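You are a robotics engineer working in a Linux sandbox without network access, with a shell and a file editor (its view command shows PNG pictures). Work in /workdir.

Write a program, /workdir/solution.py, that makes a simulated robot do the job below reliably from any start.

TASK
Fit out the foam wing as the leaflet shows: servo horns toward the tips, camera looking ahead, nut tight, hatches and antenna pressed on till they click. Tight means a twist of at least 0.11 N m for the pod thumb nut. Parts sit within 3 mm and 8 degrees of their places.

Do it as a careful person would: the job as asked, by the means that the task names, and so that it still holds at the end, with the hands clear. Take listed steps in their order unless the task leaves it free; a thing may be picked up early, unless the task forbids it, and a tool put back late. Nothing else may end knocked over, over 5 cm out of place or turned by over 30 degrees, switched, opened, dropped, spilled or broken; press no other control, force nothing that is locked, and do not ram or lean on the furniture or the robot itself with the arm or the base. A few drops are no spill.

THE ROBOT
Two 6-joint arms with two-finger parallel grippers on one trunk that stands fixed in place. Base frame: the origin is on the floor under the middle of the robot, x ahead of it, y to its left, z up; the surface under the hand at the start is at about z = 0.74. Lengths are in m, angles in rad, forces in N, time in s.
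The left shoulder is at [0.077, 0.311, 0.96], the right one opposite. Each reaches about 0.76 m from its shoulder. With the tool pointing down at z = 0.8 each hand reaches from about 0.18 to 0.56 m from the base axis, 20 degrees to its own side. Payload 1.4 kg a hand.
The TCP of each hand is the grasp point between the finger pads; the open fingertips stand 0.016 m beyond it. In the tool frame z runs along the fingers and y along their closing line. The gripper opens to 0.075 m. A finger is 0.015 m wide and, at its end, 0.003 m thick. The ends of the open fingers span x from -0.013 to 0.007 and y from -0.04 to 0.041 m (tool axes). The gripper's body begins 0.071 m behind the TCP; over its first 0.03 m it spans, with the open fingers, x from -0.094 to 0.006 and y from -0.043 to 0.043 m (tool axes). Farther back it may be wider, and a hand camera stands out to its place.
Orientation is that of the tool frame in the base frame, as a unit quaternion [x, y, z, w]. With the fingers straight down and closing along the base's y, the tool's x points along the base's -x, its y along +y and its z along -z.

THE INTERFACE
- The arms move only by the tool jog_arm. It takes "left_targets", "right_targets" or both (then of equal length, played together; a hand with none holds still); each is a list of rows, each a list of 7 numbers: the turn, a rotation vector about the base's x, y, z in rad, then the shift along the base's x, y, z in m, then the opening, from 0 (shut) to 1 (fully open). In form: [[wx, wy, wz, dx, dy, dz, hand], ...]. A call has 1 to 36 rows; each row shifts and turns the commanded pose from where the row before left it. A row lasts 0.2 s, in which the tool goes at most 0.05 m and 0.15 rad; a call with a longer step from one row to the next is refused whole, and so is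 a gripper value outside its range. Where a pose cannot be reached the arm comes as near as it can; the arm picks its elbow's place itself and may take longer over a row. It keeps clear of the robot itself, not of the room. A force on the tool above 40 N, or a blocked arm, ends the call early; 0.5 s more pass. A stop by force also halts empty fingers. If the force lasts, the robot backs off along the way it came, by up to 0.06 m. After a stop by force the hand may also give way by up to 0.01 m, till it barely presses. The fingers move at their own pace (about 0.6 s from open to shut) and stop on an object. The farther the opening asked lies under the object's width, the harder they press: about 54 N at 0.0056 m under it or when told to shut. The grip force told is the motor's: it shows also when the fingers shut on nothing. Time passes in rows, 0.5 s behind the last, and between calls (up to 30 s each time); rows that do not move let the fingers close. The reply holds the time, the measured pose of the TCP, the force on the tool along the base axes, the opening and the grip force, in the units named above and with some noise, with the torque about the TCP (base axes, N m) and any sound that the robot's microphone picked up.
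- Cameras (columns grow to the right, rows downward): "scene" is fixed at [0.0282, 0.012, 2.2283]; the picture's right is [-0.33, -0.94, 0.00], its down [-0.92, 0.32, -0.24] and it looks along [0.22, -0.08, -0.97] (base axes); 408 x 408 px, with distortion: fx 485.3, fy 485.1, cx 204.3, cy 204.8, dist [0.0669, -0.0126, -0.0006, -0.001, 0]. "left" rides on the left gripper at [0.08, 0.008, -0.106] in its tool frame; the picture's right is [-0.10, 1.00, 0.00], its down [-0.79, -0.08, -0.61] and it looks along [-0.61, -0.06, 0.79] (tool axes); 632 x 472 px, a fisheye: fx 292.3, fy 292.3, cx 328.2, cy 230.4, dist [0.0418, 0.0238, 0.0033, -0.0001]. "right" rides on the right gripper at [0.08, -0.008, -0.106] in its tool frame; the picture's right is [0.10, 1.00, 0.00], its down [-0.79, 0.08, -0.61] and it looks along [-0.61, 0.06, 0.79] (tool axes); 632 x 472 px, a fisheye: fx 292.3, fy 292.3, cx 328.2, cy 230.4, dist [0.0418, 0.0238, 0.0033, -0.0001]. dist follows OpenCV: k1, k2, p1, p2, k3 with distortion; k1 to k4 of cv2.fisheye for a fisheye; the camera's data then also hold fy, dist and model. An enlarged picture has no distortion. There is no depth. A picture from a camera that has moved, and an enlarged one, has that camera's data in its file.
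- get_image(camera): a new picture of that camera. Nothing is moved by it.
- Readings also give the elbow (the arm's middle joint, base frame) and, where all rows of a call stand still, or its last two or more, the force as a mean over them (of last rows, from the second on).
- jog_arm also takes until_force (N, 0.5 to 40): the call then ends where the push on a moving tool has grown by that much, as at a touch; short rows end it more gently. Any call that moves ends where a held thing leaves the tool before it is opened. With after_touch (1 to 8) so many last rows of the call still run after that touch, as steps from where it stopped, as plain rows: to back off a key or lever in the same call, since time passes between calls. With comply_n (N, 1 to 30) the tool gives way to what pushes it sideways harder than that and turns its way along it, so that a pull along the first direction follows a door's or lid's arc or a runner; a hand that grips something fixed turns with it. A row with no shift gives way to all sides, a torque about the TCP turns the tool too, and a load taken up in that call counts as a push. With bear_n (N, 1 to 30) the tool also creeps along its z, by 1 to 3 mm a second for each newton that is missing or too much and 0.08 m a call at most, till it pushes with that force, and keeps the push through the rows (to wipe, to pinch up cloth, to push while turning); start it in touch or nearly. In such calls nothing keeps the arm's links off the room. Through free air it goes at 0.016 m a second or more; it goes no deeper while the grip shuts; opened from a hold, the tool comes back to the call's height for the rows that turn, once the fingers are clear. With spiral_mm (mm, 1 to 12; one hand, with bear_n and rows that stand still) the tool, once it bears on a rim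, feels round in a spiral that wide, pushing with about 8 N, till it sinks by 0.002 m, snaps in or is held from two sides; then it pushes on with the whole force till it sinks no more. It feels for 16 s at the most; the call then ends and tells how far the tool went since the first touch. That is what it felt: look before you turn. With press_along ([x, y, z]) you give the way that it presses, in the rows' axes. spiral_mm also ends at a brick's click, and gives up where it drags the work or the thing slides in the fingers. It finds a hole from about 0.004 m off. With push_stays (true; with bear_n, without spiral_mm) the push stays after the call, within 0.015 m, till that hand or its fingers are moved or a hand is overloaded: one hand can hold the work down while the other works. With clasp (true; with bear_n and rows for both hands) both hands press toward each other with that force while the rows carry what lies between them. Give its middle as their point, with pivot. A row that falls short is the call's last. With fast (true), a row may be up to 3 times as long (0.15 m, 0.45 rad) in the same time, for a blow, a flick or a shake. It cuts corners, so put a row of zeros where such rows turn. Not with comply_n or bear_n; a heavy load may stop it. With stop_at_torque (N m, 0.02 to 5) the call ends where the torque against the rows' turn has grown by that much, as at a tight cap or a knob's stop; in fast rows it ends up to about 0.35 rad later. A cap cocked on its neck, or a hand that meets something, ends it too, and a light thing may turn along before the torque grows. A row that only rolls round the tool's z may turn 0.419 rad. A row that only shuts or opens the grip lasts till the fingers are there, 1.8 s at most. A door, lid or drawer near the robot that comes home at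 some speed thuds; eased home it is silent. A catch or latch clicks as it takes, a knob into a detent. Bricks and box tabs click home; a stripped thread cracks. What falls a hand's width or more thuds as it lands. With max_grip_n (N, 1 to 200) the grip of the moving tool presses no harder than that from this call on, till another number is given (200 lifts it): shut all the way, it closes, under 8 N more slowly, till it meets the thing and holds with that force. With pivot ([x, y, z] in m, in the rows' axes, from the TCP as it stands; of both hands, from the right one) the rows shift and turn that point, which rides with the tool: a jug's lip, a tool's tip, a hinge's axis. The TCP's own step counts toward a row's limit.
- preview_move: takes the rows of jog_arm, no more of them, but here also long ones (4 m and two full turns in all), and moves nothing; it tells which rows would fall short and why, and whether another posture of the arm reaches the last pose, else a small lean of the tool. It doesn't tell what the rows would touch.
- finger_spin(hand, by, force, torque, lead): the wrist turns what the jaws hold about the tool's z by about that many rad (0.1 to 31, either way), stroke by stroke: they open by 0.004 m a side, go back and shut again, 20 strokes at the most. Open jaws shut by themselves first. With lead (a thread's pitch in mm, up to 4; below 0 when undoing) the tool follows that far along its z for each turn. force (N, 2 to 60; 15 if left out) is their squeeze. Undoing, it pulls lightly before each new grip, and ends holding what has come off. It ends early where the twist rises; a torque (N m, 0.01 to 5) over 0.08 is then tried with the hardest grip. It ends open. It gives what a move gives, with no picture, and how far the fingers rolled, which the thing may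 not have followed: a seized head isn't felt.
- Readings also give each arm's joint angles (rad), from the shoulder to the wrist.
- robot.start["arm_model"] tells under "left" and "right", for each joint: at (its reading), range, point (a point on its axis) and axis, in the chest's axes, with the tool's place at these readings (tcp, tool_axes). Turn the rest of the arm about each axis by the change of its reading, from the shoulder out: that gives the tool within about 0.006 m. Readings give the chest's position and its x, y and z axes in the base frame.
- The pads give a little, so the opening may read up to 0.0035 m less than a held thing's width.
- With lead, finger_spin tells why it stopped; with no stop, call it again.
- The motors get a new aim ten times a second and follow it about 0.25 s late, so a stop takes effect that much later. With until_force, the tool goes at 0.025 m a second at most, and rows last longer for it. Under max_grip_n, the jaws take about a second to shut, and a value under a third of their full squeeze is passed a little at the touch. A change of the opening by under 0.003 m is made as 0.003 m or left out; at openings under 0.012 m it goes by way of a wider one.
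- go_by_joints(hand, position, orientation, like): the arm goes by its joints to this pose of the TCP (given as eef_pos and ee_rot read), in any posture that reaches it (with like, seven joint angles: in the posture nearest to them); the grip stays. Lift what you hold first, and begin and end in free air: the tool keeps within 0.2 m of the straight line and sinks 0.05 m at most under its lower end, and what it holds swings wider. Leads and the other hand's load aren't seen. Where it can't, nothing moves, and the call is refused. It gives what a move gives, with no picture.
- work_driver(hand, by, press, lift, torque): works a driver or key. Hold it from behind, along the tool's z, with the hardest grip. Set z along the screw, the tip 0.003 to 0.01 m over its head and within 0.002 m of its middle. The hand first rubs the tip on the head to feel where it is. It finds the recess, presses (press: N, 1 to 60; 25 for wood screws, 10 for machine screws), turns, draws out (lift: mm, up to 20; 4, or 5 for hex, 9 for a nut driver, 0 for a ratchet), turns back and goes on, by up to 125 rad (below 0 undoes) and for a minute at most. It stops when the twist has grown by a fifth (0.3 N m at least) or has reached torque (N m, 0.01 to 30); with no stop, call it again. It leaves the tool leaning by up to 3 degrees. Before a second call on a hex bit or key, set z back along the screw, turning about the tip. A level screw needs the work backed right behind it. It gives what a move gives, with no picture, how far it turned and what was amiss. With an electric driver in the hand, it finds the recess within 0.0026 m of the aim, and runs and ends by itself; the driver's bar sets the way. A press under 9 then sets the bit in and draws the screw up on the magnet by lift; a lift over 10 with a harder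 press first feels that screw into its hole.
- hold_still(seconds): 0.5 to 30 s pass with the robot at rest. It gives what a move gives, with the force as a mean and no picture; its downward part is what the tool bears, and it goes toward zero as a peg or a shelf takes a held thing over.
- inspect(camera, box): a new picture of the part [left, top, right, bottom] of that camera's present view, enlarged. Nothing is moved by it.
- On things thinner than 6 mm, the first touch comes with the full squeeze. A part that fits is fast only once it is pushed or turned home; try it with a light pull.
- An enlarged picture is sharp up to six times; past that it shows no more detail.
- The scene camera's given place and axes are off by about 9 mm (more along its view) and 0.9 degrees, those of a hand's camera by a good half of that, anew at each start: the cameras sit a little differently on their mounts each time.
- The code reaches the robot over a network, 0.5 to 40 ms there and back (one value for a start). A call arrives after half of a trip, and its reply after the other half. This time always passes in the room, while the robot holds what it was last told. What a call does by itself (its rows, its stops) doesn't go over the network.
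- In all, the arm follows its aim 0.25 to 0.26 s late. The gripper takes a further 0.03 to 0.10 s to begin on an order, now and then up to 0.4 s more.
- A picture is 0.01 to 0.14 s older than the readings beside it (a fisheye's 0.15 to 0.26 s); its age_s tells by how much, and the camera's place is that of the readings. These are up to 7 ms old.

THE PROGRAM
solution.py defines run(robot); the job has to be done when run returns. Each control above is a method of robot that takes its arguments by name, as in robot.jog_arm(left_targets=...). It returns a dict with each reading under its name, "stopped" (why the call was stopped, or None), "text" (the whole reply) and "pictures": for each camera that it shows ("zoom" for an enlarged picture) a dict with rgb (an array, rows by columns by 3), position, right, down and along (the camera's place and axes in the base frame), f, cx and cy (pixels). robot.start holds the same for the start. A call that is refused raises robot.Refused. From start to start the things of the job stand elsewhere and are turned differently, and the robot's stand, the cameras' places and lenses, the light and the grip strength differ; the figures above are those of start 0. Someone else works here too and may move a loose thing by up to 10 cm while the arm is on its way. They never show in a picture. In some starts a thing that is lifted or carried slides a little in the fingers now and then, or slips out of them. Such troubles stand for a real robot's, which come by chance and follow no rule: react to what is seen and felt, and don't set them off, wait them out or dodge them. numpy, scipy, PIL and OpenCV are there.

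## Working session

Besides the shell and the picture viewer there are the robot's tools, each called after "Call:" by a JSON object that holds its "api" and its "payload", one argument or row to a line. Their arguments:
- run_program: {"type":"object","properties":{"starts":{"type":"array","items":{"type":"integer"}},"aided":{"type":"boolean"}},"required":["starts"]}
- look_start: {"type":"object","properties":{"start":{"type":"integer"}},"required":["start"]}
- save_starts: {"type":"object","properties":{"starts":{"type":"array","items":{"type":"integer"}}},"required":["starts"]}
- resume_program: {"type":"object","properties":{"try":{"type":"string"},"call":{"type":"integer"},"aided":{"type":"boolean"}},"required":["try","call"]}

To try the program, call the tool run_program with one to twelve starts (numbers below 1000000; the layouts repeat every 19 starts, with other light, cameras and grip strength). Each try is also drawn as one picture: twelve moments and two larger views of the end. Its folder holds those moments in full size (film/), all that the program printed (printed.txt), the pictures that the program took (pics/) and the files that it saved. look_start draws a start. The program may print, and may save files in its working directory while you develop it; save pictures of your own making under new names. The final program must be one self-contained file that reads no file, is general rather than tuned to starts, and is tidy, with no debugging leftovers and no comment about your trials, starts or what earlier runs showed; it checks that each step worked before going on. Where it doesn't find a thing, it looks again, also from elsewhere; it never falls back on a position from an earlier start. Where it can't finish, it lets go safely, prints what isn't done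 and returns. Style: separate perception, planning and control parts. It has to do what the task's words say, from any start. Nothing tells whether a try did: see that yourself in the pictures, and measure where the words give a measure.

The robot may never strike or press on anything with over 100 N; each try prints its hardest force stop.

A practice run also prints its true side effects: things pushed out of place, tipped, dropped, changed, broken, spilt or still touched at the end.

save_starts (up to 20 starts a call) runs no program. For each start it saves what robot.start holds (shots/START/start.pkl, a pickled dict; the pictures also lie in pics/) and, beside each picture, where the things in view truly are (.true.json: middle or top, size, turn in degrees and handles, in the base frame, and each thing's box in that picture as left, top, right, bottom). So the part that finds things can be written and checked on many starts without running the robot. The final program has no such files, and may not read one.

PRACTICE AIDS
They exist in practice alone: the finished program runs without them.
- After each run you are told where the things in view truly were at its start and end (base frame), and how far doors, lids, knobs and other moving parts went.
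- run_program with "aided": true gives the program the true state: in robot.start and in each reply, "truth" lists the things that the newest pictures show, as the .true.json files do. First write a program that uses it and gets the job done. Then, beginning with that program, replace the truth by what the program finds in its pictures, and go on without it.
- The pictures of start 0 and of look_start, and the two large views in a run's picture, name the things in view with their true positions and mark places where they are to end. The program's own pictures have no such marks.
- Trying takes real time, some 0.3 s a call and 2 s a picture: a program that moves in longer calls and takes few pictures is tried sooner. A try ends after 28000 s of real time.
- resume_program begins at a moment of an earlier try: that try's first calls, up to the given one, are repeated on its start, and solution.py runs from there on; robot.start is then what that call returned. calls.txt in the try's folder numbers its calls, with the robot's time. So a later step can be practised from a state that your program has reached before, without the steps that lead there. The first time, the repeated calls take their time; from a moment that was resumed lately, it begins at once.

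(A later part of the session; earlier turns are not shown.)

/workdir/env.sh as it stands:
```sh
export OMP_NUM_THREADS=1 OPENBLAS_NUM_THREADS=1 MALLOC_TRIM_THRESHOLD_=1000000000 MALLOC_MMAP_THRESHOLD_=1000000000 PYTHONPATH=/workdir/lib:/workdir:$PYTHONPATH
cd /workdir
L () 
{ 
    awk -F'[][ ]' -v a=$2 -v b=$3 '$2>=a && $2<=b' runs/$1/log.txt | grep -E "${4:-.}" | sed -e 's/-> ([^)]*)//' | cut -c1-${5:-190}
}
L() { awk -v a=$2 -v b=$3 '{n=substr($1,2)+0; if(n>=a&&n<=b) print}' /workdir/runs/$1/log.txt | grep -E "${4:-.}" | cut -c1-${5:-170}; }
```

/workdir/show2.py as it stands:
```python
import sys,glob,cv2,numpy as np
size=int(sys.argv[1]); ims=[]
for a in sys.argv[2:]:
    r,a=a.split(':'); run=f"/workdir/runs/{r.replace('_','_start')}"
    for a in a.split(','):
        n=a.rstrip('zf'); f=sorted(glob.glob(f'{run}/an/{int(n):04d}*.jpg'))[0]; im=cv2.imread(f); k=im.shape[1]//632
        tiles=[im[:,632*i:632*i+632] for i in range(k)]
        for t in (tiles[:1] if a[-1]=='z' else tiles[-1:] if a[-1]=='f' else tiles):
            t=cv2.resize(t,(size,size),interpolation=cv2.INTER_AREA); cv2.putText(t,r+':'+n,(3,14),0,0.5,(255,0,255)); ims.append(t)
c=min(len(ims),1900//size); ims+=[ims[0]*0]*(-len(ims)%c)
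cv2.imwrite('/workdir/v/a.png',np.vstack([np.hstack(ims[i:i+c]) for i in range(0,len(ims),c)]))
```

View /workdir/v/a.png

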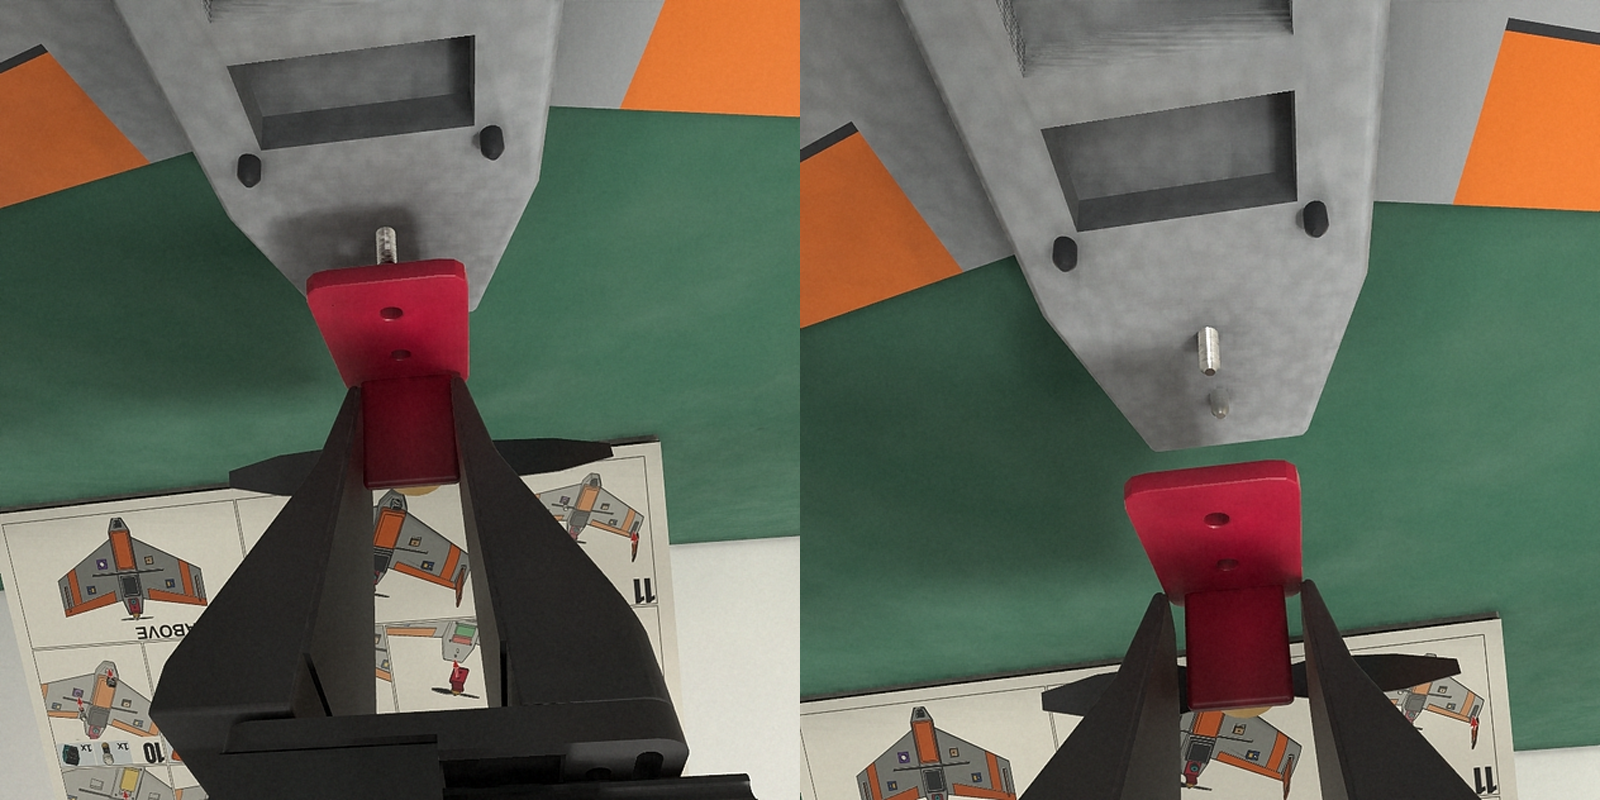

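```bash
cd /workdir; source env.sh; for s in 13 4 10 11; do echo "## $s"; grep -E "NOTE|SEAT|=====|Error|plan |run_down|torque" runs/030_start$s/log.txt | cut -c1-165 | uniq -f2; done
```

```text
## 13
[16 22s] ===== motor pod real 59s cpu 14s mem 254
[16 22s] plan 1.3s motor pod motor pod 0.8 left tilt 30 head -1 open 31 short 0.0 > left tilt 30 head -3 open 26 short 0.0 tip (32.6 0.0 7.4) w 21.8
[41 56s] SEAT motor pod True out -0.1 0.79 (0.2 -0.4 -0.3 | -0.3 0.0 2.2) TRUE (130.0 1.5 42.0) yaw 3 tilt 0 z [27, 57]
[41 56s] ===== thumb nut real 119s cpu 22s mem 254
[41 56s] plan 3.7s thumb nut thumb nut 0.7 right tilt 15 head 58 open 27 short 0.0 > right tilt 15 head -2 open 22 short 0.0 tip (-0.5 0.0 5.6) w 17.7
[54 78s] ===== over thumb nut real 158s cpu 28s mem 254
[70 102s] ===== over thumb nut real 229s cpu 41s mem 266
[71 115s] NOTE the right arm did not arrive: it fell short
[72 122s] NOTE the nut slipped out of the fingers
[94 173s] plan 0.7s thumb nut thumb nut 1.4 left tilt 30 head -122 open 27 short 0.0 > left tilt 30 head -5 open 22 short 0.0 tip (0.1 0.0 5.3) w 17.7
[104 208s] plan 0.4s thumb nut thumb nut 0.9 left tilt 3 head 27 open 27 short 0.0 > left tilt 30 head -5 open 22 short 0.0 tip (0.1 0.0 5.3) w 17.7
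[115 225s] ===== over thumb nut real 543s cpu 105s mem 324
[137 261s] SEAT thumb nut True out 4.2 0.67 (0.0 0.1 4.1 | -0.0 0.1 0.0) not in truth
[147 281s] SEAT thumb nut True out 4.0 0.56 (-0.1 0.0 4.0 | -0.1 -0.0 0.0) not in truth
[148 283s] ===== nut 4.0 real 667s cpu 118s mem 324
[151 290s] R 13r (-1.3 10.4 0.6) -> (448.2 -75.4 795.7) F (-1.9 -1.0 -0.5) w16.9 Tz 0.05  {'stop_at_torque': 0.3, 'fast': True} 
[156 299s] R 13r (0.6 8.8 0.6) -> (448.4 -76.2 794.7) F (-2.3 -0.6 0.7) w16.9 Tz 0.00  {'stop_at_torque': 0.3, 'fast': True} 
[161 308s] R 13r (-2.5 10.9 0.6) -> (447.1 -74.6 792.1) F (-2.2 -1.7 -0.2) w16.8 Tz 0.03  {'stop_at_torque': 0.3, 'fast': True} 
[166 317s] R 13r (-1.5 11.9 0.8) -> (447.0 -75.4 793.0) F (-1.1 -1.4 0.5) w16.3 Tz 0.02  {'stop_at_torque': 0.3, 'fast': True} 
[171 326s] R 13r (-0.1 10.5 0.7) -> (448.0 -76.6 792.6) F (0.5 0.4 0.3) w16.1 Tz 0.03  {'stop_at_torque': 0.3, 'fast': True} 
[176 335s] R 13r (-0.2 11.5 0.7) -> (449.4 -75.4 792.5) F (1.3 -0.1 0.3) w16.1 Tz 0.01  {'stop_at_torque': 0.3, 'fast': True} 
[181 344s] R 13r (-4.1 11.1 0.6) -> (448.0 -75.2 792.6) F (-1.8 -0.5 -0.8) w16.1 Tz 0.00  {'stop_at_torque': 0.3, 'fast': True} 
[183 348s] run_down False
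[186 349s] SEAT thumb nut True out 0.1 0.46 (-0.5 -0.2 0.1 | 0.1 -0.2 0.0) not in truth
[187 352s] ===== nut 0.1 real 850s cpu 122s mem 324
[190 362s] R 36r (-8.5 6.0 1.1) -> (445.7 -79.5 791.6) F (-0.1 -1.2 0.1) w16.1 Tz 0.02  {'stop_at_torque': 0.15} 
[191 368s] R 27r (4.1 7.1 -0.5) -> (445.8 -74.8 791.5) F (0.8 -0.4 0.2) w16.1 Tz 0.02  {'stop_at_torque': 0.15} 
[196 381s] R 36r (-3.4 5.9 1.0) -> (449.1 -77.2 793.0) F (1.5 0.7 0.9) w16.1 Tz 0.08  {'stop_at_torque': 0.15} 
[197 387s] R 27r (4.2 2.9 -0.4) -> (449.0 -76.6 792.1) F (-0.4 -1.4 0.8) w16.1 Tz 0.00  {'stop_at_torque': 0.15} 
[202 401s] R 36r (-6.3 6.1 1.1) -> (447.9 -77.9 791.2) F (-1.1 0.4 0.4) w16.1 Tz 0.04  {'stop_at_torque': 0.15} 
[203 407s] R 27r (4.3 5.3 -0.4) -> (448.1 -75.6 790.8) F (-0.1 -1.4 0.6) w16.1 Tz 0.04  {'stop_at_torque': 0.15} 
[208 421s] R 36r (-3.2 5.4 1.1) -> (450.5 -77.1 792.1) F (1.7 0.1 1.9) w16.1 Tz 0.02  {'stop_at_torque': 0.15} 
[209 427s] R 29r (4.1 2.8 -0.5) -> (450.3 -77.7 791.9) F (0.1 -0.6 -1.1) w16.1 Tz -0.07  {'stop_at_torque': 0.15} stopped in row 18 (right hand): the torque grew by 
[214 434s] R 13r (-2.3 1.0 0.5) -> (450.9 -79.2 791.8) F (-0.9 -0.2 -1.0) w16.1 Tz -0.06  {'stop_at_torque': 0.15} stopped in row 6 (right hand): the torque grew by 
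[216 436s] run_down True
[219 437s] SEAT thumb nut True out -1.5 0.50 (-0.6 -0.3 -1.5 | 0.2 -0.2 0.0) not in truth
[221 441s] ===== end real 1077s cpu 126s mem 324
## 4
[20 31s] ===== motor driver real 85s cpu 24s mem 242
[34 58s] plan 3.7s motor driver motor driver 2.1 right tilt 30 head 89 open 24 short 0.0 > right tilt 30 head 90 open 19 short 4.5 tip (0.0 -2.1 8.1) w 15.0
[50 94s] plan 29.2s motor driver table 6.8 left tilt 30 head -2 open 42 short 0.0 > left tilt 42 head -90 open 40 short 4.9 tip (1.3 0.0 5.4) w 36.0
[67 143s] plan 1.1s motor driver motor driver 1.2 right tilt 0 head -0 open 24 short 0.0 > right tilt 0 head 90 open 19 short 4.5 tip (0.0 1.1 7.4) w 15.0
[92 177s] SEAT motor driver True out 6.6 0.78 (-2.5 -0.3 3.3 | 0.8 -27.5 0.1) TRUE (68.9 -5.2 35.0) yaw -180 tilt 180 z [27, 42]
[95 184s] SEAT motor driver True out 3.6 0.60 (-1.2 0.2 1.5 | -0.6 -15.8 0.2) TRUE (68.9 -5.2 35.0) yaw -180 tilt 180 z [27, 42]
[106 196s] SEAT motor driver True out -4.0 0.89 (-1.1 0.3 -4.1 | -0.1 -0.5 0.1) TRUE (68.9 -4.2 34.0) yaw -180 tilt 180 z [27, 42]
[106 196s] ===== end real 357s cpu 78s mem 256
## 10
[31 54s] ===== video transmitter real 113s cpu 27s mem 248
[31 54s] plan 4.1s video transmitter video transmitter 3.3 left tilt 30 head -92 open 37 short 0.0 > left tilt 30 head -88 open 32 short 8.8 tip (0.0 -2.4 6.2) w 28.
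[55 89s] SEAT video transmitter True out 1.8 0.69 (0.3 0.8 1.2 | -2.4 0.2 0.3) TRUE (-10.3 -71.8 24.0) yaw 0 tilt 0 z [13, 35]
[55 89s] ===== antenna real 178s cpu 38s mem 248
[55 89s] plan 6.6s antenna table 11.4 right tilt 10 head -45 open 27 short 0.0 > right tilt 11 head -146 open 22 short 0.0 tip (3.8 0.0 34.7) w 17.6
[76 141s] plan 1.7s antenna table 5.0 right tilt 40 head 35 open 27 short 0.0 > right tilt 45 head 45 open 22 short 0.0 tip (-1.8 0.0 36.3) w 17.6
[98 192s] plan 0.1s antenna antenna 0.3 right tilt 0 head 15 open 27 short 0.0 > right tilt 0 head 2 open 22 short 0.0 tip (-1.0 0.0 27.2) w 17.6
[110 209s] ===== over antenna real 374s cpu 76s mem 248
[123 226s] SEAT antenna True out 2.5 0.54 (-0.4 0.6 2.5 | -0.1 0.4 0.0) not in truth
[123 226s] ===== end real 411s cpu 82s mem 250
## 11
[28 43s] NOTE the hatch tray is not to be found
[87 130s] ===== left servo real 246s cpu 45s mem 283
[100 146s] plan 3.3s left servo left servo 2.0 left tilt 15 head -59 open 33 short 0.0 > left tilt 15 head -0 open 28 short 5.2 tip (0.6 0.0 7.7) w 24.0
[100 146s] plan 1.9s left servo left servo 3.7 left tilt 0 head 89 open 32 short 0.0 > left tilt 0 head -90 open 27 short 6.9 tip (0.0 -1.0 7.8) w 23.0
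[138 196s] SEAT left servo True out -0.1 0.86 (-0.5 -0.1 -0.2 | -0.1 0.3 0.2) TRUE (62.1 122.0 18.0) yaw -179 tilt 0 z [6, 31]
[138 196s] ===== right servo real 380s cpu 63s mem 283
[138 196s] plan 3.1s right servo right servo 5.1 left tilt 15 head -92 open 29 short 0.0 > left tilt 15 head -89 open 27 short 6.9 tip (0.0 -1.5 8.5) w 23.0
[166 232s] SEAT right servo True out 8.0 0.82 (2.8 0.1 4.0 | 0.3 -20.8 0.0) TRUE (60.7 -123.1 21.0) yaw 0 tilt 21 z [6, 37]
[170 242s] SEAT right servo True out 4.1 0.78 (0.3 0.3 2.8 | 0.7 -6.0 1.9) TRUE (60.7 -123.1 21.0) yaw 0 tilt 21 z [6, 37]
[181 252s] SEAT right servo True out 7.9 0.85 (0.6 -0.1 5.2 | -0.4 -13.2 0.3) TRUE (60.8 -122.1 21.0) yaw 0 tilt 22 z [6, 37]
[184 259s] SEAT right servo True out 6.1 0.85 (2.2 0.7 2.1 | 0.6 -20.4 0.3) TRUE (60.8 -122.1 21.0) yaw 0 tilt 22 z [6, 37]
[195 272s] SEAT right servo True out 7.5 0.85 (1.0 0.1 4.6 | -0.6 -13.7 0.2) TRUE (60.8 -122.1 22.0) yaw -1 tilt 21 z [6, 37]
[198 278s] SEAT right servo True out 6.1 0.85 (2.2 0.8 2.1 | 0.3 -20.2 0.2) TRUE (60.8 -122.1 22.0) yaw -1 tilt 21 z [6, 37]
[198 278s] plan 7.7s right servo table 10.3 left tilt 20 head 2 open 33 short 0.0 > left tilt 0 head 68 open 28 short 0.0 tip (3.7 0.0 7.8) w 24.0
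[202 297s] SEAT right servo True out 8.8 0.85 (1.9 0.5 4.8 | 0.9 -19.8 0.2) TRUE (60.8 -122.1 22.0) yaw -1 tilt 21 z [6, 37]
[221 318s] plan 0.8s right servo right servo 2.8 left tilt 15 head 68 open 33 short 0.0 > left tilt 15 head 2 open 28 short 6.9 tip (1.6 0.0 7.1) w 24.0
[245 346s] SEAT right servo True out 0.5 0.84 (0.1 -0.1 0.2 | 0.7 0.6 0.1) TRUE (64.8 -122.3 18.0) yaw 0 tilt 0 z [6, 31]
[245 346s] ===== end real 643s cpu 103s mem 283
```

```bash
cd /workdir; source env.sh; L 030_start13 54 73 "." 175; echo; L 030_start4 34 106 "look|locate|SEAT|NOTE|plan|search|1r" 190; sed -n 262,351p src/c_catalogue.py
```

```text
[54 78s] look R wing (3.0 -2.8 1.6 | -1.5 -0.5 -0.3) load 0.82 (1.4 -0.1 -0.0 | -0.0 -0.0 -0.0) rel (5.9 -5.7 34.3 | -0.9 -1.0 4.4) not in truth
[54 78s] ===== over thumb nut real 158s cpu 28s mem 254
[55 81s] R 4r (-5.7 6.1 -18.9) -> (441.6 -83.9 808.8) F (-0.6 -0.8 0.5) w16.1  rel (1.7 -0.4 17.1 | -1.0 -1.1 4.4)  
[57 81s] look R wing (0.7 -1.2 -0.3 | -0.0 0.0 -0.1) load 0.61 (-0.1 -0.1 0.1 | -0.0 0.4 0.0) rel (2.5 -1.7 16.8 | -1.3 -1.4 4.3) not in truth
[58 86s] R 3r (-1.9 1.2 -6.6) -> (439.4 -83.5 802.3) F (-1.4 -0.6 -0.8) w16.1  rel (-0.6 0.1 10.6 | -0.2 -0.2 4.2)  
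[60 86s] look R wing (-0.6 1.1 -0.1 | 0.0 -0.0 0.1) load 0.57 (-0.0 0.0 0.0 | -0.0 -0.0 0.0) rel (-1.2 1.2 10.4 | -0.2 -0.2 4.3) not in truth
[61 88s] R 3r (1.2 -1.3 -2.5) -> (439.0 -82.8 799.4) F (-0.3 0.0 0.7) w16.1  rel (-1.3 0.9 7.7 | 0.0 0.1 4.5)  
[62 89s] R 3r (1.3 -1.0 -4.8) -> (440.2 -82.9 797.7) F (-0.2 -0.9 -0.3) w16.1  rel (-0.1 0.9 6.0 | 0.0 0.1 4.5)  
[63 94s] R 22r (-1.0 7.9 0.8) -> (438.2 -76.6 795.9) F (2.1 0.9 4.8) w16.1  rel (3.6 2.7 4.2 | 0.7 -1.3 -4.8) {'bear_n': 3} 
[65 94s] look R wing (-4.0 -1.0 0.3 | -0.1 0.5 2.9) load 0.63 (-0.1 0.0 -0.1 | 0.0 0.8 0.0) rel (-0.8 2.0 4.6 | 1.0 -0.0 -2.0) not in truth
[66 96s] R 2r (-0.1 -0.1 20.1) -> (434.1 -79.1 799.4) F (0.4 -1.5 -1.4) w16.1  rel (-4.4 -0.9 7.8 | 0.4 1.0 -2.3)  
[67 97s] R 2r (3.3 2.4 17.1) -> (435.6 -78.4 816.5) F (-0.7 -0.3 -1.4) w16.1  rel (-2.8 0.0 24.9 | 0.6 0.6 -2.2)  
[68 102s] R 22r (3.6 -9.9 2.6) -> (447.2 -81.1 825.0) F (1.2 0.9 -1.0) w16.1  rel (3.4 2.3 33.4 | -0.4 0.3 5.1)  
[70 102s] look R NO WING (0.2 0.4 0.3 | 0.3 -0.2 -0.0) load 0.51 (-0.2 0.0 0.1 | 0.1 0.6 -0.0) rel (3.7 2.8 33.7 | -0.5 -0.4 5.0) not in truth
[70 102s] ===== over thumb nut real 229s cpu 41s mem 266
[71 115s] R 12r (-150.1 -6.0 123.9) -> (363.4 -64.6 966.4) F (11.0 2.4 3.3) w16.1    
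[71 115s] NOTE the right arm did not arrive: it fell short
[72 122s] R 6r (-104.8 102.8 -176.6) -> (296.2 28.9 812.2) F (2.4 -0.5 1.6) w0.0    stopped in row 6 (right hand): the held thing left the tool; the commanded pose is now the 
[72 122s] NOTE the nut slipped out of the fingers
[73 125s] R 15r (-16.8 -553.3 147.2) -> (254.7 -504.6 953.1) F (1.9 -0.8 0.1) w0.0    

[34 58s] look L wing (0.5 -1.7 -0.6 | 0.1 0.0 0.3)
[34 58s] plan 3.7s motor driver motor driver 2.1 right tilt 30 head 89 open 24 short 0.0 > right tilt 30 head 90 open 19 short 4.5 tip (0.0 -2.1 8.1) w 15.0
[38 70s] look R NO WING (2.4 -3.5 -4.6 | -0.6 0.0 0.2)
[38 70s] locate 0.7s motor driver True 0.78 (7.3 0.4 7.7 | -0.2 -90.0 -0.2) up 0.00 oriented False
[42 80s] look L wing (-1.6 -2.5 3.3 | -0.8 -0.5 -0.1)
[42 80s] locate 1.6s motor driver True 0.75 (-0.4 0.1 14.9 | 0.0 180.0 -0.2) up 0.00 oriented False
[45 89s] look L wing (-0.4 0.5 -0.2 | 0.3 -0.1 -0.0)
[45 89s] locate 1.7s motor driver True 0.78 (-0.3 -0.3 15.0 | -0.0 -180.0 0.3) up 0.00 oriented False
[46 94s] L 11r (24.3 -74.5 -42.4) -> (248.4 208.5 829.0) F (-0.8 0.1 -0.1) w74.9    
[48 94s] look L wing (1.6 -0.6 -0.3 | -0.2 0.1 0.2)
[48 94s] locate 1.1s motor driver True 0.83 (-0.2 0.1 14.8 | 0.0 180.0 -0.2) up 0.00 oriented False
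[50 94s] look L wing (0.0 0.1 0.1 | -0.0 -0.0 -0.0)
[50 94s] locate 2.3s motor driver True 0.83 (0.0 -0.0 -0.0 | -0.0 -0.0 -0.0) up 0.00 oriented False
[50 94s] plan 29.2s motor driver table 6.8 left tilt 30 head -2 open 42 short 0.0 > left tilt 42 head -90 open 40 short 4.9 tip (1.3 0.0 5.4) w 36.0
[53 124s] look L wing (0.1 -0.6 -0.4 | -0.0 -0.2 -0.2)
[53 124s] locate 0.1s motor driver True 0.82 (-0.4 -0.0 -0.2 | 0.1 0.0 0.0) up -0.00 oriented True
[57 130s] L 1r (-0.1 0.5 -1.2) -> (232.6 224.0 761.2) F (0.6 -0.1 4.6) w42.0    
[58 131s] L 1r (0.0 0.0 0.0) -> (232.4 224.2 761.2) F (0.5 0.3 3.2) w35.0    
[62 137s] look L wing (-2.0 3.8 0.3 | 0.6 0.5 0.1) load 0.86 (0.4 -0.0 0.3 | -0.0 -0.9 0.1)  
[66 142s] L 1r (0.0 0.0 0.0) -> (280.0 125.6 760.2) F (-0.5 -0.1 -0.4) w57.7    
[67 143s] plan 1.1s motor driver motor driver 1.2 right tilt 0 head -0 open 24 short 0.0 > right tilt 0 head 90 open 19 short 4.5 tip (0.0 1.1 7.4) w 15.0
[71 153s] look R wing (-1.3 2.8 2.0 | -0.1 0.1 -0.1)
[71 153s] locate 0.9s motor driver True 0.80 (0.2 0.8 0.5 | 0.0 -0.0 -0.5) up 1.00 oriented True
[75 159s] R 1r (0.0 0.0 0.0) -> (279.2 114.2 762.3) F (-0.2 -0.2 -0.1) w14.0    
[79 164s] look R wing (1.6 -0.3 1.3 | -0.1 -0.2 -0.0) load 0.86 (-0.0 0.0 0.4 | -0.0 0.5 -0.0) rel (2.3 1.7 38.2 | -0.3 -0.0 0.0) TRUE (77.0 1.7 65.0) yaw -180 tilt 180 z [57, 72]
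[82 166s] look R wing (1.5 -0.0 -1.3 | 0.2 -0.2 -0.0) load 0.88 (-0.1 -0.0 0.2 | 0.0 0.0 0.0) rel (-1.1 -1.5 14.5 | -5.8 13.2 0.3) TRUE (76.0 -1.3 40.0) yaw -179 tilt 166 z [30, 51]
[89 176s] R 1r (0.0 0.0 0.0) -> (437.4 -85.3 782.0) F (0.0 -0.1 0.5) w18.9    
[92 177s] look R wing (-0.3 -1.2 1.2 | -0.1 0.3 -0.1)
[92 177s] SEAT motor driver True out 6.6 0.78 (-2.5 -0.3 3.3 | 0.8 -27.5 0.1) TRUE (68.9 -5.2 35.0) yaw -180 tilt 180 z [27, 42]
[95 184s] look R wing (-1.7 1.7 0.3 | 0.2 -0.0 0.2)
[95 184s] SEAT motor driver True out 3.6 0.60 (-1.2 0.2 1.5 | -0.6 -15.8 0.2) TRUE (68.9 -5.2 35.0) yaw -180 tilt 180 z [27, 42]
[98 188s] look R wing (0.7 -1.8 -0.4 | -0.1 0.2 -0.3)
[104 196s] R 1r (0.0 0.0 0.0) -> (436.0 -77.5 835.1) F (1.0 1.2 0.5) w44.8    
[106 196s] look R wing (-0.3 0.8 -0.1 | -0.0 0.0 0.1)
[106 196s] SEAT motor driver True out -4.0 0.89 (-1.1 0.3 -4.1 | -0.1 -0.5 0.1) TRUE (68.9 -4.2 34.0) yaw -180 tilt 180 z [27, 42]
LEAFLET = make_leaflet()
SHELF = Shape([box(-200, 160, -425, 425, 795, 859, "black"), box(-200, 62, -425, 425, 859, 1060, "black")]
              + [box(0, 128, y - 60, y + 60, 859, 1022, "black") for y in (-300, 300)], spacing=1000)     # the robot's trunk
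KINDS = {
    "spar": Kind(Shape([block(5, 220, 0, 12, "black", 0.8)], spacing=2.5), "black", 2,
                 [Grip(0, (-2.5, -10, 0.8), (2.5, 10, 11.2)), Grip(2, (-1.7, -10, 0), (1.7, 10, 12))],
                 reversible=True, thin=True, tray="right", knobs=[(0, y, 12) for y in (0, -50, 50)]),
    "servo": Kind(make_servo(), "blue", 1, box_grips(23, 24, 12.1, 1), knobs=[(0, 6, 12.1)]),
    "battery": plain_kind(70, 34, 24, "yellow", 2.5, (22, 3.5)),
    "autopilot": plain_kind(26, 36, 16, "green", 0.9, (4.5, 11)),
    "receiver": plain_kind(14, 28, 15, "white", 0.8, (3, 5)),
    "motor driver": plain_kind(15, 36, 15, "red", 3.1, (2, 11)),
    "transmitter": Kind(make_transmitter(), "purple", 4, box_grips(28, 28, 10, 1), knobs=[(x, 0, 10) for x in (-10.5, 10.5)]),
    "satellite": Kind(Shape([block(24, 24, 0, 13, "black", 1), block(18.1, 18.1, 12, 17, "tan", 0.4)]), "black", 4,
                      box_grips(24, 24, 13, 1)),
    "pod": Kind(make_pod(), "crimson", 1, [Grip(1, (29, -10.9, 4), (32.5, 10.9, 29))],
                knobs=[(7, y, 3.5) for y in (-10, 10)]),
    "nut": Kind(make_nut(), "teal", 24, [Grip(1, (-1, -8.85, 3), (1, 8.85, 12)), Grip(2, (-5, -5, 0), (5, 5, 12))], tray="right"),
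    "tail hatch": Kind(make_hatch(64, 16, "black"), "black", 2, [Grip(1, (-29, -27, 0), (29, 27, 11))], tray="right"),
    "nose hatch": Kind(make_hatch(114, 19, "orange"), "orange", 2, [Grip(1, (-54, -27, 0), (54, 27, 14))], tray="right"),
    "antenna": Kind(make_antenna(), "gold", 24, [Grip(1, (-1, -8.8, 31), (1, 8.8, 42.5)), Grip(2, (-4, -4, 0), (4, 4, 45))],
                    topples=True, tray="right"),
    "camera": Kind(make_camera(), "teal", 1, [Grip(1, (-3, -11.5, 10), (8, 11.5, 21.2))], knobs=[(2, 0, 24.9)]),
    "fin": Kind(make_fin(), "orange", 1, [Grip(1, (18, -2, 46), (36, 2, 77)), Grip(0, (-29.8, -2, 0), (29.8, 2, 21))],
                thin=True, knobs=[(21, 0, 78)]),
}


@dataclass
class Tray:
    name: str
    body: Shape
    holders: list       # the kinds of part that it has holders for, each with its pose in the tray


TRAYS = {
    "left": Tray("gear tray", make_tray_body([(19.7, -61.9, 23, 5, 16), (101.7, -61.9, 23, 5, 16), (81.9, 20.1, 2, 2, 12)]),
                 [("fin", shift(19.7, -61.9, TRAY_FLOOR)), ("fin", shift(101.7, -61.9, TRAY_FLOOR)),
                  ("pod", shift(81.9, 20.1, TRAY_FLOOR))]),
    "right": Tray("hatch tray", make_tray_body([(-82, 67.9, 10, 5.5, 12), (98, 67.9, 10, 5.5, 12), (35, -59, 2.5, 2.5, 12)]),
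                  [("spar", shift(8, 67.9, TRAY_FLOOR) @ turn(Z, np.pi / 2))]),
}


@dataclass(eq=False)
class Seat:
    """A part's place in the wing.  Coming down, the part first touches at the height `rim` over its
    place; it may be let go anywhere below the height `caught`.  `rise` tells how much higher a
    pocket's rim is on its +x and its +y side than opposite.  `leans` limits, in degrees, how far the
    tool may lean toward its camera's side."""
    name: str
    kind: str
    frame: np.ndarray
    rim: float
    caught: float
    fit: str
    rise: tuple = (0, 0)
    leans: tuple = (-90, 90)


def deck_pocket(name, kind, x, floor):
    return Seat(name, kind, shift(x, 0, floor), DECK - floor, min(DECK - floor - 0.5, 9), "pocket")


def panel_pocket(name, kind, x, y, floor, angle=0.0):
    half = KINDS[kind].shape.high[:2]
    rims = np.array([[wing_top(*(x, y) + side * half * way) for side in (1, -1)] for way in np.eye(2)]) - floor
    return Seat(name, kind, shift(x, y, floor) @ turn(Z, angle), rims.mean(), rims.min() - 0.5, "pocket", rims[:, 0] - rims[:, 1])


SEATS = [
    Seat("spar", "spar", shift(20, 0, 10), DECK - 10, 13.5, "slot"),
    panel_pocket("left servo", "servo", 63, 122, 6, np.pi),
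    panel_pocket("right servo", "servo", 63, -122, 6),
    deck_pocket("battery", "battery", -61.1, 12),
    deck_pocket("autopilot", "autopilot", 46.9, 19),
    deck_pocket("radio receiver", "receiver", -7, 19),
    deck_pocket("motor driver", "motor driver", 75.1, 19),
    panel_pocket("video transmitter", "transmitter", -11, -72, 13),
    panel_pocket("satellite receiver", "satellite", -11, 72, 13),
    Seat("motor pod", "pod", shift(STUD_X, 0, DECK), 10, 3, "stud"),
    Seat("thumb nut", "nut", shift(STUD_X, 0, DECK + 3.5), 6.5, 4, "thread", leans=(10, 35)),
    Seat("tail hatch", "tail hatch", shift(59, 0, DECK), 5, 3.5, "click"),
    Seat("nose hatch", "nose hatch", shift(-47, 0, DECK), 5, 3.5, "click"),
    Seat("antenna", "antenna", shift(-11, -72, 27), 8, 5, "click", leans=(-8, 8)),
    deck_pocket("camera", "camera", -123.2, 19),
    Seat("right fin", "fin", shift(79.2, -202, 3.3), 18.5, 13.5, "slot"),
    Seat("left fin", "fin", shift(79.2, 202, 3.3), 18.5, 13.5, "slot"),
]
NUT_SEAT = next(seat for seat in SEATS if seat.fit == "thread")
```

```bash
cd /workdir; source env.sh; python3 show2.py 380 030_4:38z,42z,45z,48z,50z,71z,82z,92z,95z,106z; cat src/g_scene.py
```

```text
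# ======================================================================================
# Perception: what is known of the scene
# ======================================================================================


@dataclass(eq=False)
class Part:
    name: str                   # of its kind
    bearer: str = None          # a hand, or the wing or tray that it lies on or near; None while it is not found
    frame: np.ndarray = None    # its pose in the bearer's frame
    score: float = 0.0          # how well it has been seen where it is
    seat: Seat = None           # where it has been put in
    lost_at: np.ndarray = None  # where it was last known to be
    taken_from: np.ndarray = None   # where it lay before it was picked up
    gripped: np.ndarray = None      # its pose in the tool's frame when it was picked up
    blank: list = field(default_factory=list)       # the directions of its faces that showed no lettering
    oriented: bool = False      # whether it is known which face has the lettering
    clicked: bool = False       # whether it was heard to click home
    in_doubt: bool = False      # whether it seems to have slipped in the fingers
    missed: int = 0             # how often the whole table was searched for it in vain
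    askew: bool = False         # whether it has to be taken out of its seat again

    @property
    def kind(self):
        return KINDS[self.name]

    @property
    def lies(self):
        return self.bearer is not None and self.bearer not in HANDS


def camera_pose(shot):
    left, _, right = np.linalg.svd(np.array([shot["right"], shot["down"], shot["along"]], float).T)
    return pose(np.array(shot["position"]) * 1000, left @ right)


def tool_pose(reply, hand):
    return pose(np.array(reply[f"{hand}_eef_pos"]) * 1000, Rotation.from_quat(reply[f"{hand}_ee_rot"]).as_matrix())


PADS = shift(0, 0, TIP - 4)                     # where the fingers pinch a part
IN_PLANE = np.array([1, 0, 1, 0, 1, 0])         # the ways in which a part can slip between them
SLIPS = [np.array([x, 0, z, 0, angle * DEG, 0]) for x, z in ((0, 0), (0, 5), (-5, 0), (5, 0))
         for angle in (0, -12, 12, -25, 25, -40, 40)]


def slipped(frame, slip):
    return PADS @ from_step(slip) @ inv(PADS) @ frame


def slip_between(frame, other):
    """The slip that takes a held part nearest to another pose in the tool's frame."""
    return as_step(inv(PADS) @ other @ inv(frame) @ PADS) * IN_PLANE


def held_doubt(frame, slide, swing):
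    """The covariance of a held part's pose, to which the pads leave little freedom across them."""
    carry = adjoint(inv(frame) @ PADS)
    return carry @ spread((slide, 0.6, slide), (0.6, swing, 0.6)) @ carry.T


def nearest_symmetry(kind, frame, other):
    """The turn of a part in one pose that brings it nearest to another pose."""
    return min(kind.symmetries, key=lambda symmetry: gap(frame @ symmetry, other)[1])


def misfit(kind, seat, frame):
    """How a part with this pose in the wing lies off its seat, as a step in the wing's axes."""
    home = seat.frame @ nearest_symmetry(kind, seat.frame, frame)
    foot = np.r_[0, 0, 0 if frame[2, 2] > 0 else kind.shape.high[2]]
    return np.r_[apply(frame, foot) - apply(home, foot), rotvec(frame @ inv(home))]


def standing_out(part, points):
    """How far some points of a part in a seat lie over their places."""
    home = part.seat.frame @ nearest_symmetry(part.kind, part.seat.frame, part.frame)
    return (apply(part.frame, points) - apply(home, points))[:, 2]


def ways_to_sit(kind, seat, home):
    """The (pose, covariance) in which a part may be found in its seat, and then stuck on the way there."""
    low, high = kind.shape.low, kind.shape.high
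    if seat.fit == "thread":
        yield from ((shift(0, 0, height) @ home, spread((0.2, 0.2, 3), 0.3)) for height in (0.5, 4))
        return
    yield home, resting_doubt(kind, home, 0.6, 1, 2, 2)
    stuck = [shift(0, 0, share * seat.rim) @ home for share in (0.5, 1)]
    for foot, axis in (((low[0], 0, 0), -Y), ((high[0], 0, 0), Y), ((0, low[1], 0), X), ((0, high[1], 0), -X)):
        angles = np.minimum(np.array([1, 0.5]) * seat.rim / np.abs(np.cross(axis, Z) @ (high - low)), 0.5)
        stuck += [home @ shift(*foot) @ turn(axis, angle) @ shift(*-np.array(foot)) for angle in angles]
    yield from ((frame, resting_doubt(kind, frame, 1.5, 2, 2, 4)) for frame in stuck)


class Scene:
    """Where the wing, the trays, the leaflet and the parts are."""

    def __init__(self, calibration, nominal_mounts):
        self.calibration, self.nominal_mounts = calibration, nominal_mounts
        self.parts = [Part(seat.kind) for seat in SEATS]
        self.balance = {}
        self.leaflet = None
        self.wing_seen = False      # whether the latest view bore out the wing's place

    @property
    def wing(self):
        return self.calibration.place("wing")

    def where(self, part):
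        return self.calibration.place(part.bearer) @ part.frame

    def lay(self, part, frame):
        """Notes that a part lies in this pose."""
        middle = apply(frame, part.kind.shape.middle)
        on_wing = self.floor(middle) > TABLE + TRAY_FLOOR or not self.trays()
        part.bearer = "wing" if on_wing else min(self.trays(), key=lambda pair: gap(pair[1], frame)[0])[0].name
        part.frame = inv(self.calibration.place(part.bearer)) @ frame

    def lose(self, part, point):
        part.bearer, part.seat, part.score, part.lost_at = None, None, 0.0, point

    def load(self, hand):
        return next((part for part in self.parts if part.bearer == hand), None)

    def occupant(self, seat):
        return next((part for part in self.parts if part.seat is seat), None)

    def lying(self, *left_out):
        """The (shape, pose) of the parts that lie about or sit in the wing."""
        return [(part.kind.shape, self.where(part)) for part in self.parts if part.lies and part not in left_out]

    def trays(self):
        return [(tray, self.calibration.place(tray.name)) for tray in TRAYS.values() if tray.name in self.calibration.known]

    def furniture(self):
        """The (shape, pose) of all that is not a part."""
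        things = [(SHELF, np.eye(4))] + [(tray.body, frame) for tray, frame in self.trays()]
        things += [(WING_BODY, self.wing)] if "wing" in self.calibration.known else []
        return things + ([(LEAFLET, self.leaflet)] if self.leaflet is not None else [])

    def floor(self, point):
        """The height of what a part near this point would lie on."""
        for _, frame in self.trays():
            if np.all(np.abs(apply(inv(frame), point)[:2]) < TRAY.high[:2]):
                return TABLE + TRAY_FLOOR
        above = apply(inv(self.wing), (*point[:2], TABLE + 100))
        return TABLE + 100 - min(WING_BODY.entries(above, -Z[None]).min(), 100)

    def blockers(self, point, radius, *left_out):
        return [(shape, frame, 1) for shape, frame in self.lying(*left_out)
                if np.linalg.norm(apply(frame, shape.middle) - point) < radius + shape.extent]

    def observe(self, hand, shots, opening, others):
        """Makes a view of a hand's pictures and corrects the calibration by the wing and the trays in it.
        `others` are the (shape, pose) of the other arm."""
        read = camera_pose(shots[-1]) @ inv(self.nominal_mounts[hand])
        self.calibration.travel(hand, read)
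        camera = self.calibration.camera(hand, read)
        blockers = [(fingers(round(opening)), inv(self.calibration.mounts[hand]), 1)]
        blockers += [(shape, inv(camera) @ frame, 3) for shape, frame in others if (inv(camera) @ frame)[2, 3] > 60]
        view = View([Picture(shot, self.balance.get(hand, (1, 1, 1))) for shot in shots], camera, blockers, hand, read)
        if part := self.load(hand):
            self.follow_load(view, part)
        self.wing_seen = "wing" in self.calibration.known and self.register(view, "wing", WING)
        for tray, frame in self.trays():
            if np.linalg.norm((frame - view.camera)[:2, 3]) < 270:      # from farther off, its rim is too fine
                self.register(view, tray.name, TRAY)
        return view

    def register(self, view, name, shape):
        """Fits the wing or a tray about where it is thought to be; tells whether it is there."""
        frame = self.calibration.place(name)
        doubt = 4 * self.calibration.doubt(view.hand, view.read, frame, name) + spread(1, 0.3)
        error = math.sqrt(np.trace(doubt[:3, :3]) + np.trace(doubt[3:, 3:]) * 100 ** 2)
        blockers = self.blockers(frame[:3, 3], shape.extent)
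        fit = view.fit(shape, frame, doubt, [reach for reach in (12, 6) if reach < 1.5 * error] + [3, 1.5, 1], blockers)
        for offset in ((0, 0, 0), (14, 0, 0), (-14, 0, 0), (0, 14, 0), (0, -14, 0), (0, 0, 12), (0, 0, -12)):
            if fit.seen > 200 and fit.support < 0.64:
                wider = doubt + spread((8, 8, 3), (0.5, 0.5, 3))
                other = view.fit(shape, frame @ shift(*offset), wider, (12, 6, 3, 1.5, 1), blockers, frame)
                fit = other if other.seen > 200 and other.support > fit.support + 0.05 else fit
        if fit.seen < 120 or fit.support < 0.6:
            return False
        self.calibration.learn(view.hand, view.read, name, inv(view.camera) @ fit.frame, fit.information)
        view.camera = self.calibration.camera(view.hand, view.read)
        return True

    def find_anew(self, view, name, side=0):
        """Searches a view for the wing, or for a tray on one side of it, without regard to where it was."""
        shape = WING if name == "wing" else TRAY
        frame, _ = search_wing(view) if name == "wing" else search_tray(view, self.wing, side)
        fit = view.fit(shape, frame, spread(20, 5), (18, 12, 6, 3, 1.5), self.blockers(frame[:3, 3], shape.extent))
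        if fit.seen < 500 or fit.support < 0.6:
            return False
        if name not in self.calibration.known:
            self.calibration.put(name, fit.frame)
        self.calibration.learn(view.hand, view.read, name, inv(view.camera) @ fit.frame, fit.information)
        view.camera = self.calibration.camera(view.hand, view.read)
        self.wing_seen |= name == "wing"
        return True

    def follow_load(self, view, part):
        """Measures how a hand holds its part."""
        mount = self.calibration.mount(view.hand)
        blockers = view.blockers + [(WING_BODY, inv(view.camera) @ self.wing, -1)]

        def fit_from(slip, slide, swing, reaches):
            guess = slipped(part.gripped, slip_between(part.gripped, part.frame) + slip)
            return fit_shape(view.pictures, part.kind.shape, inv(mount) @ guess, held_doubt(guess, slide, swing), reaches, blockers)

        def merit(fit):
            slip = slip_between(part.frame, mount @ fit.frame)
            return fit.support - 0.01 * np.linalg.norm(slip[:3]) - 0.002 * abs(slip[4]) / DEG

        fit = fit_from(np.zeros(6), *((0.4, 0.7) if part.kind.thin else (1.5, 3)), (2.5, 1.2, 0.7))
        if fit.support < part.score - 0.06 and not part.kind.thin:
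            others = [fit_from(slip, 3, 8, (4, 2.5, 1.2, 0.7)) for slip in SLIPS]
            other = max((other for other in others if other.seen > 0.7 * fit.seen), key=merit, default=fit)
            part.in_doubt |= fit.support < 0.4 or merit(other) > merit(fit) + 0.02
            fit = other if merit(other) > merit(fit) + 0.02 else fit
        part.score = fit.support
        if fit.support > 0.4:
            part.frame = mount @ fit.frame
        view.blockers.append((part.kind.shape, inv(mount) @ part.frame, 1.5))

    def watch_load(self, view, part, tool):
        """Measures from the side how far a part in the other hand has slipped; tells whether it showed."""
        view = View(view.pictures, view.camera, [entry for entry in view.blockers if entry[0] is not part.kind.shape])
        blockers = self.blockers(tool[:3, 3], 120) + [(WING_BODY, self.wing, -1)]
        best = Fit(None, None)
        for guess in [part.frame] + [slipped(part.gripped, slip) for slip in SLIPS]:
            fit = view.fit(part.kind.shape, tool @ guess, held_doubt(guess, 3, 6), (5, 3, 1.5, 0.8), blockers)
            best = fit if fit.support > best.support + 0.03 else best
            if best.support > 0.75:
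                break
        if best.support < 0.5:
            return False
        part.frame = slipped(part.frame, slip_between(part.frame, inv(tool) @ best.frame))
        part.in_doubt, part.score = False, 0.0
        return True

    def locate(self, view, part, slack=16):
        """Finds a lying part anew near where it is thought to be; tells whether it is there."""
        kind, before = part.kind, self.where(part)
        point = apply(before, kind.spot)
        rest = view.behind(self.lying(part, *[other for other in self.parts if not other.seat]))
        score, frame = settle_on_edges(rest, kind, grounded(kind, before, self.floor(point), view.camera[:3, 3]))
        if score < max(CERTAIN, part.score - 0.03) or not part.oriented:
            other = identify(rest, kind, point, self.floor(point), slack, thorough=True)
            score, frame = other if other[0] > score + 0.02 else (score, frame)
        if score < LIKELY:
            return False
        self.take_in(part, score, frame)
        self.read_lettering(view, part)
        return True

    def review(self, view, part):
        """Corrects the poses of the loose parts around a part."""
        for other in self.parts:
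            if other.lies and other is not part and not other.seat and gap(self.where(other), self.where(part))[0] < 130:
                frame, seen = self.where(other), view.behind(self.lying(other))
                if seen.colours(apply(frame, other.kind.shape.corners)[None])[1].mean() > 0.7:
                    score, frame = settle_on_edges(seen, other.kind, frame)
                    if score > SURE:
                        self.lay(other, frame)

    def take_in(self, part, score, frame):
        """Notes a part's pose.  Of the poses that look alike, it keeps the one that it has had, if any."""
        kind = part.kind
        alike = [frame @ a @ b for a in kind.lookalikes for b in kind.symmetries] if part.lies else []
        same = [other for other in alike if max(gap(other, self.where(part)) * np.array([1, 60])) < 15]
        if same:
            frame = min(same, key=lambda other: gap(other, self.where(part))[1])
        else:
            part.blank, part.oriented = [], False
        part.score = score
        self.lay(part, frame)

    def read_lettering(self, view, part):
        """Tells from a close view which of the poses that look alike is the true one, as far as it shows."""
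        if part.oriented or not part.kind.lettering:
            part.oriented = True
            return
        frames = [self.where(part) @ other for other in part.kind.lookalikes]
        view = view.behind(self.lying(part))
        contrasts = [lettering_contrast(view, part.kind, frame) for frame in frames]
        part.blank += [frame[:3, 2] for frame, contrast in zip(frames, contrasts) if contrast is not None and contrast < PRINT]
        printed = [frame for frame, contrast in zip(frames, contrasts) if contrast is not None and contrast >= PRINT]
        left = printed or [frame for frame in frames if all(frame[:3, 2] @ other < 0.8 for other in part.blank)] or frames[:1]
        self.lay(part, max(left, key=lambda frame: frame[2, 2]))
        part.oriented = len(left) == 1

    def check_seat(self, view, part):
        """Measures how a part lies at its seat; tells whether it is there."""
        kind, seat = part.kind, part.seat
        home = self.wing @ seat.frame @ nearest_symmetry(kind, seat.frame, part.frame)
        blockers, best, lead = self.blockers(home[:3, 3], 80, part) + [(WING_BODY, self.wing, -1.0)], None, 0.0
        for number, (guess, doubt) in enumerate(ways_to_sit(kind, seat, home)):
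            fit = view.fit(kind.shape, guess, doubt, (2.5, 1.5, 0.8), blockers)
            if fit.support > lead and fit.seen > 20:
                best, lead = fit, fit.support + (0.03 if number else 0.1)
            if lead > 0.9:
                break
        if best is None or best.support < 0.4 or colour_score(view, kind, best.frame) < 0.1:
            return False
        part.frame, part.score = inv(self.wing) @ best.frame, best.support
        return True

    def search(self, view, parts, around):
        """Looks for parts in a view: in the trays' holders first, then wherever their colours show,
        beginning near the point `around`."""
        for tray, place in self.trays():
            for name, frame in tray.holders:
                part = min((part for part in parts if part.name == name), key=lambda part: part.score, default=None)
                if part and all(gap(other, place @ frame)[0] > 12 for _, other in self.lying()):
                    score, found = settle_on_edges(view, part.kind, place @ frame, self.blockers(place[:3, 3], 200))
                    if gap(found, place @ frame)[0] < 6 and score + 0.15 > max(LIKELY, part.score):
                        self.take_in(part, score + 0.15, found)
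        grid = table_grid(TABLE + 14, 2.0)
        features, shown = top_view(view, TABLE + 14, 2.0)
        shown &= table_outline((features, shown))
        favour = 1 / (1 + (np.linalg.norm(grid[..., :2] - around[:2], axis=-1) / 220) ** 4)
        for part in sorted(parts, key=lambda part: part.kind.colour in ("black", "white", "gold")):
            if part.score > SURE:
                continue
            rest = view.behind(self.lying(part, *[other for other in self.parts if other.score < SURE and not other.seat])
                               + ([(LEAFLET, self.leaflet)] if self.leaflet is not None else []))
            lookalikes = rest.behind(self.lookalikes(part.kind.colour))
            top = features, shown & lookalikes.unblocked(apply(inv(view.camera), grid))
            for spot in colour_spots(top, 2.0, part.kind, favour, 4):
                point = np.r_[spot, TABLE + 14]
                score, frame = identify(rest, part.kind, point, self.floor(point), max(9, 0.2 * part.kind.spot_size[2]))
                if score > max(LIKELY, part.score):
                    self.take_in(part, score, frame)
                if part.score > SURE:
                    break

    def lookalikes(self, colour):
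        """The (shape, pose) of the furniture that shows this colour itself."""
        labels = [(TRAY_LABEL, frame) for _, frame in self.trays()] if colour == "white" else []
        return labels + ([(WING_BODY, self.wing)] if colour in ("white", "black", "orange") else [])
```

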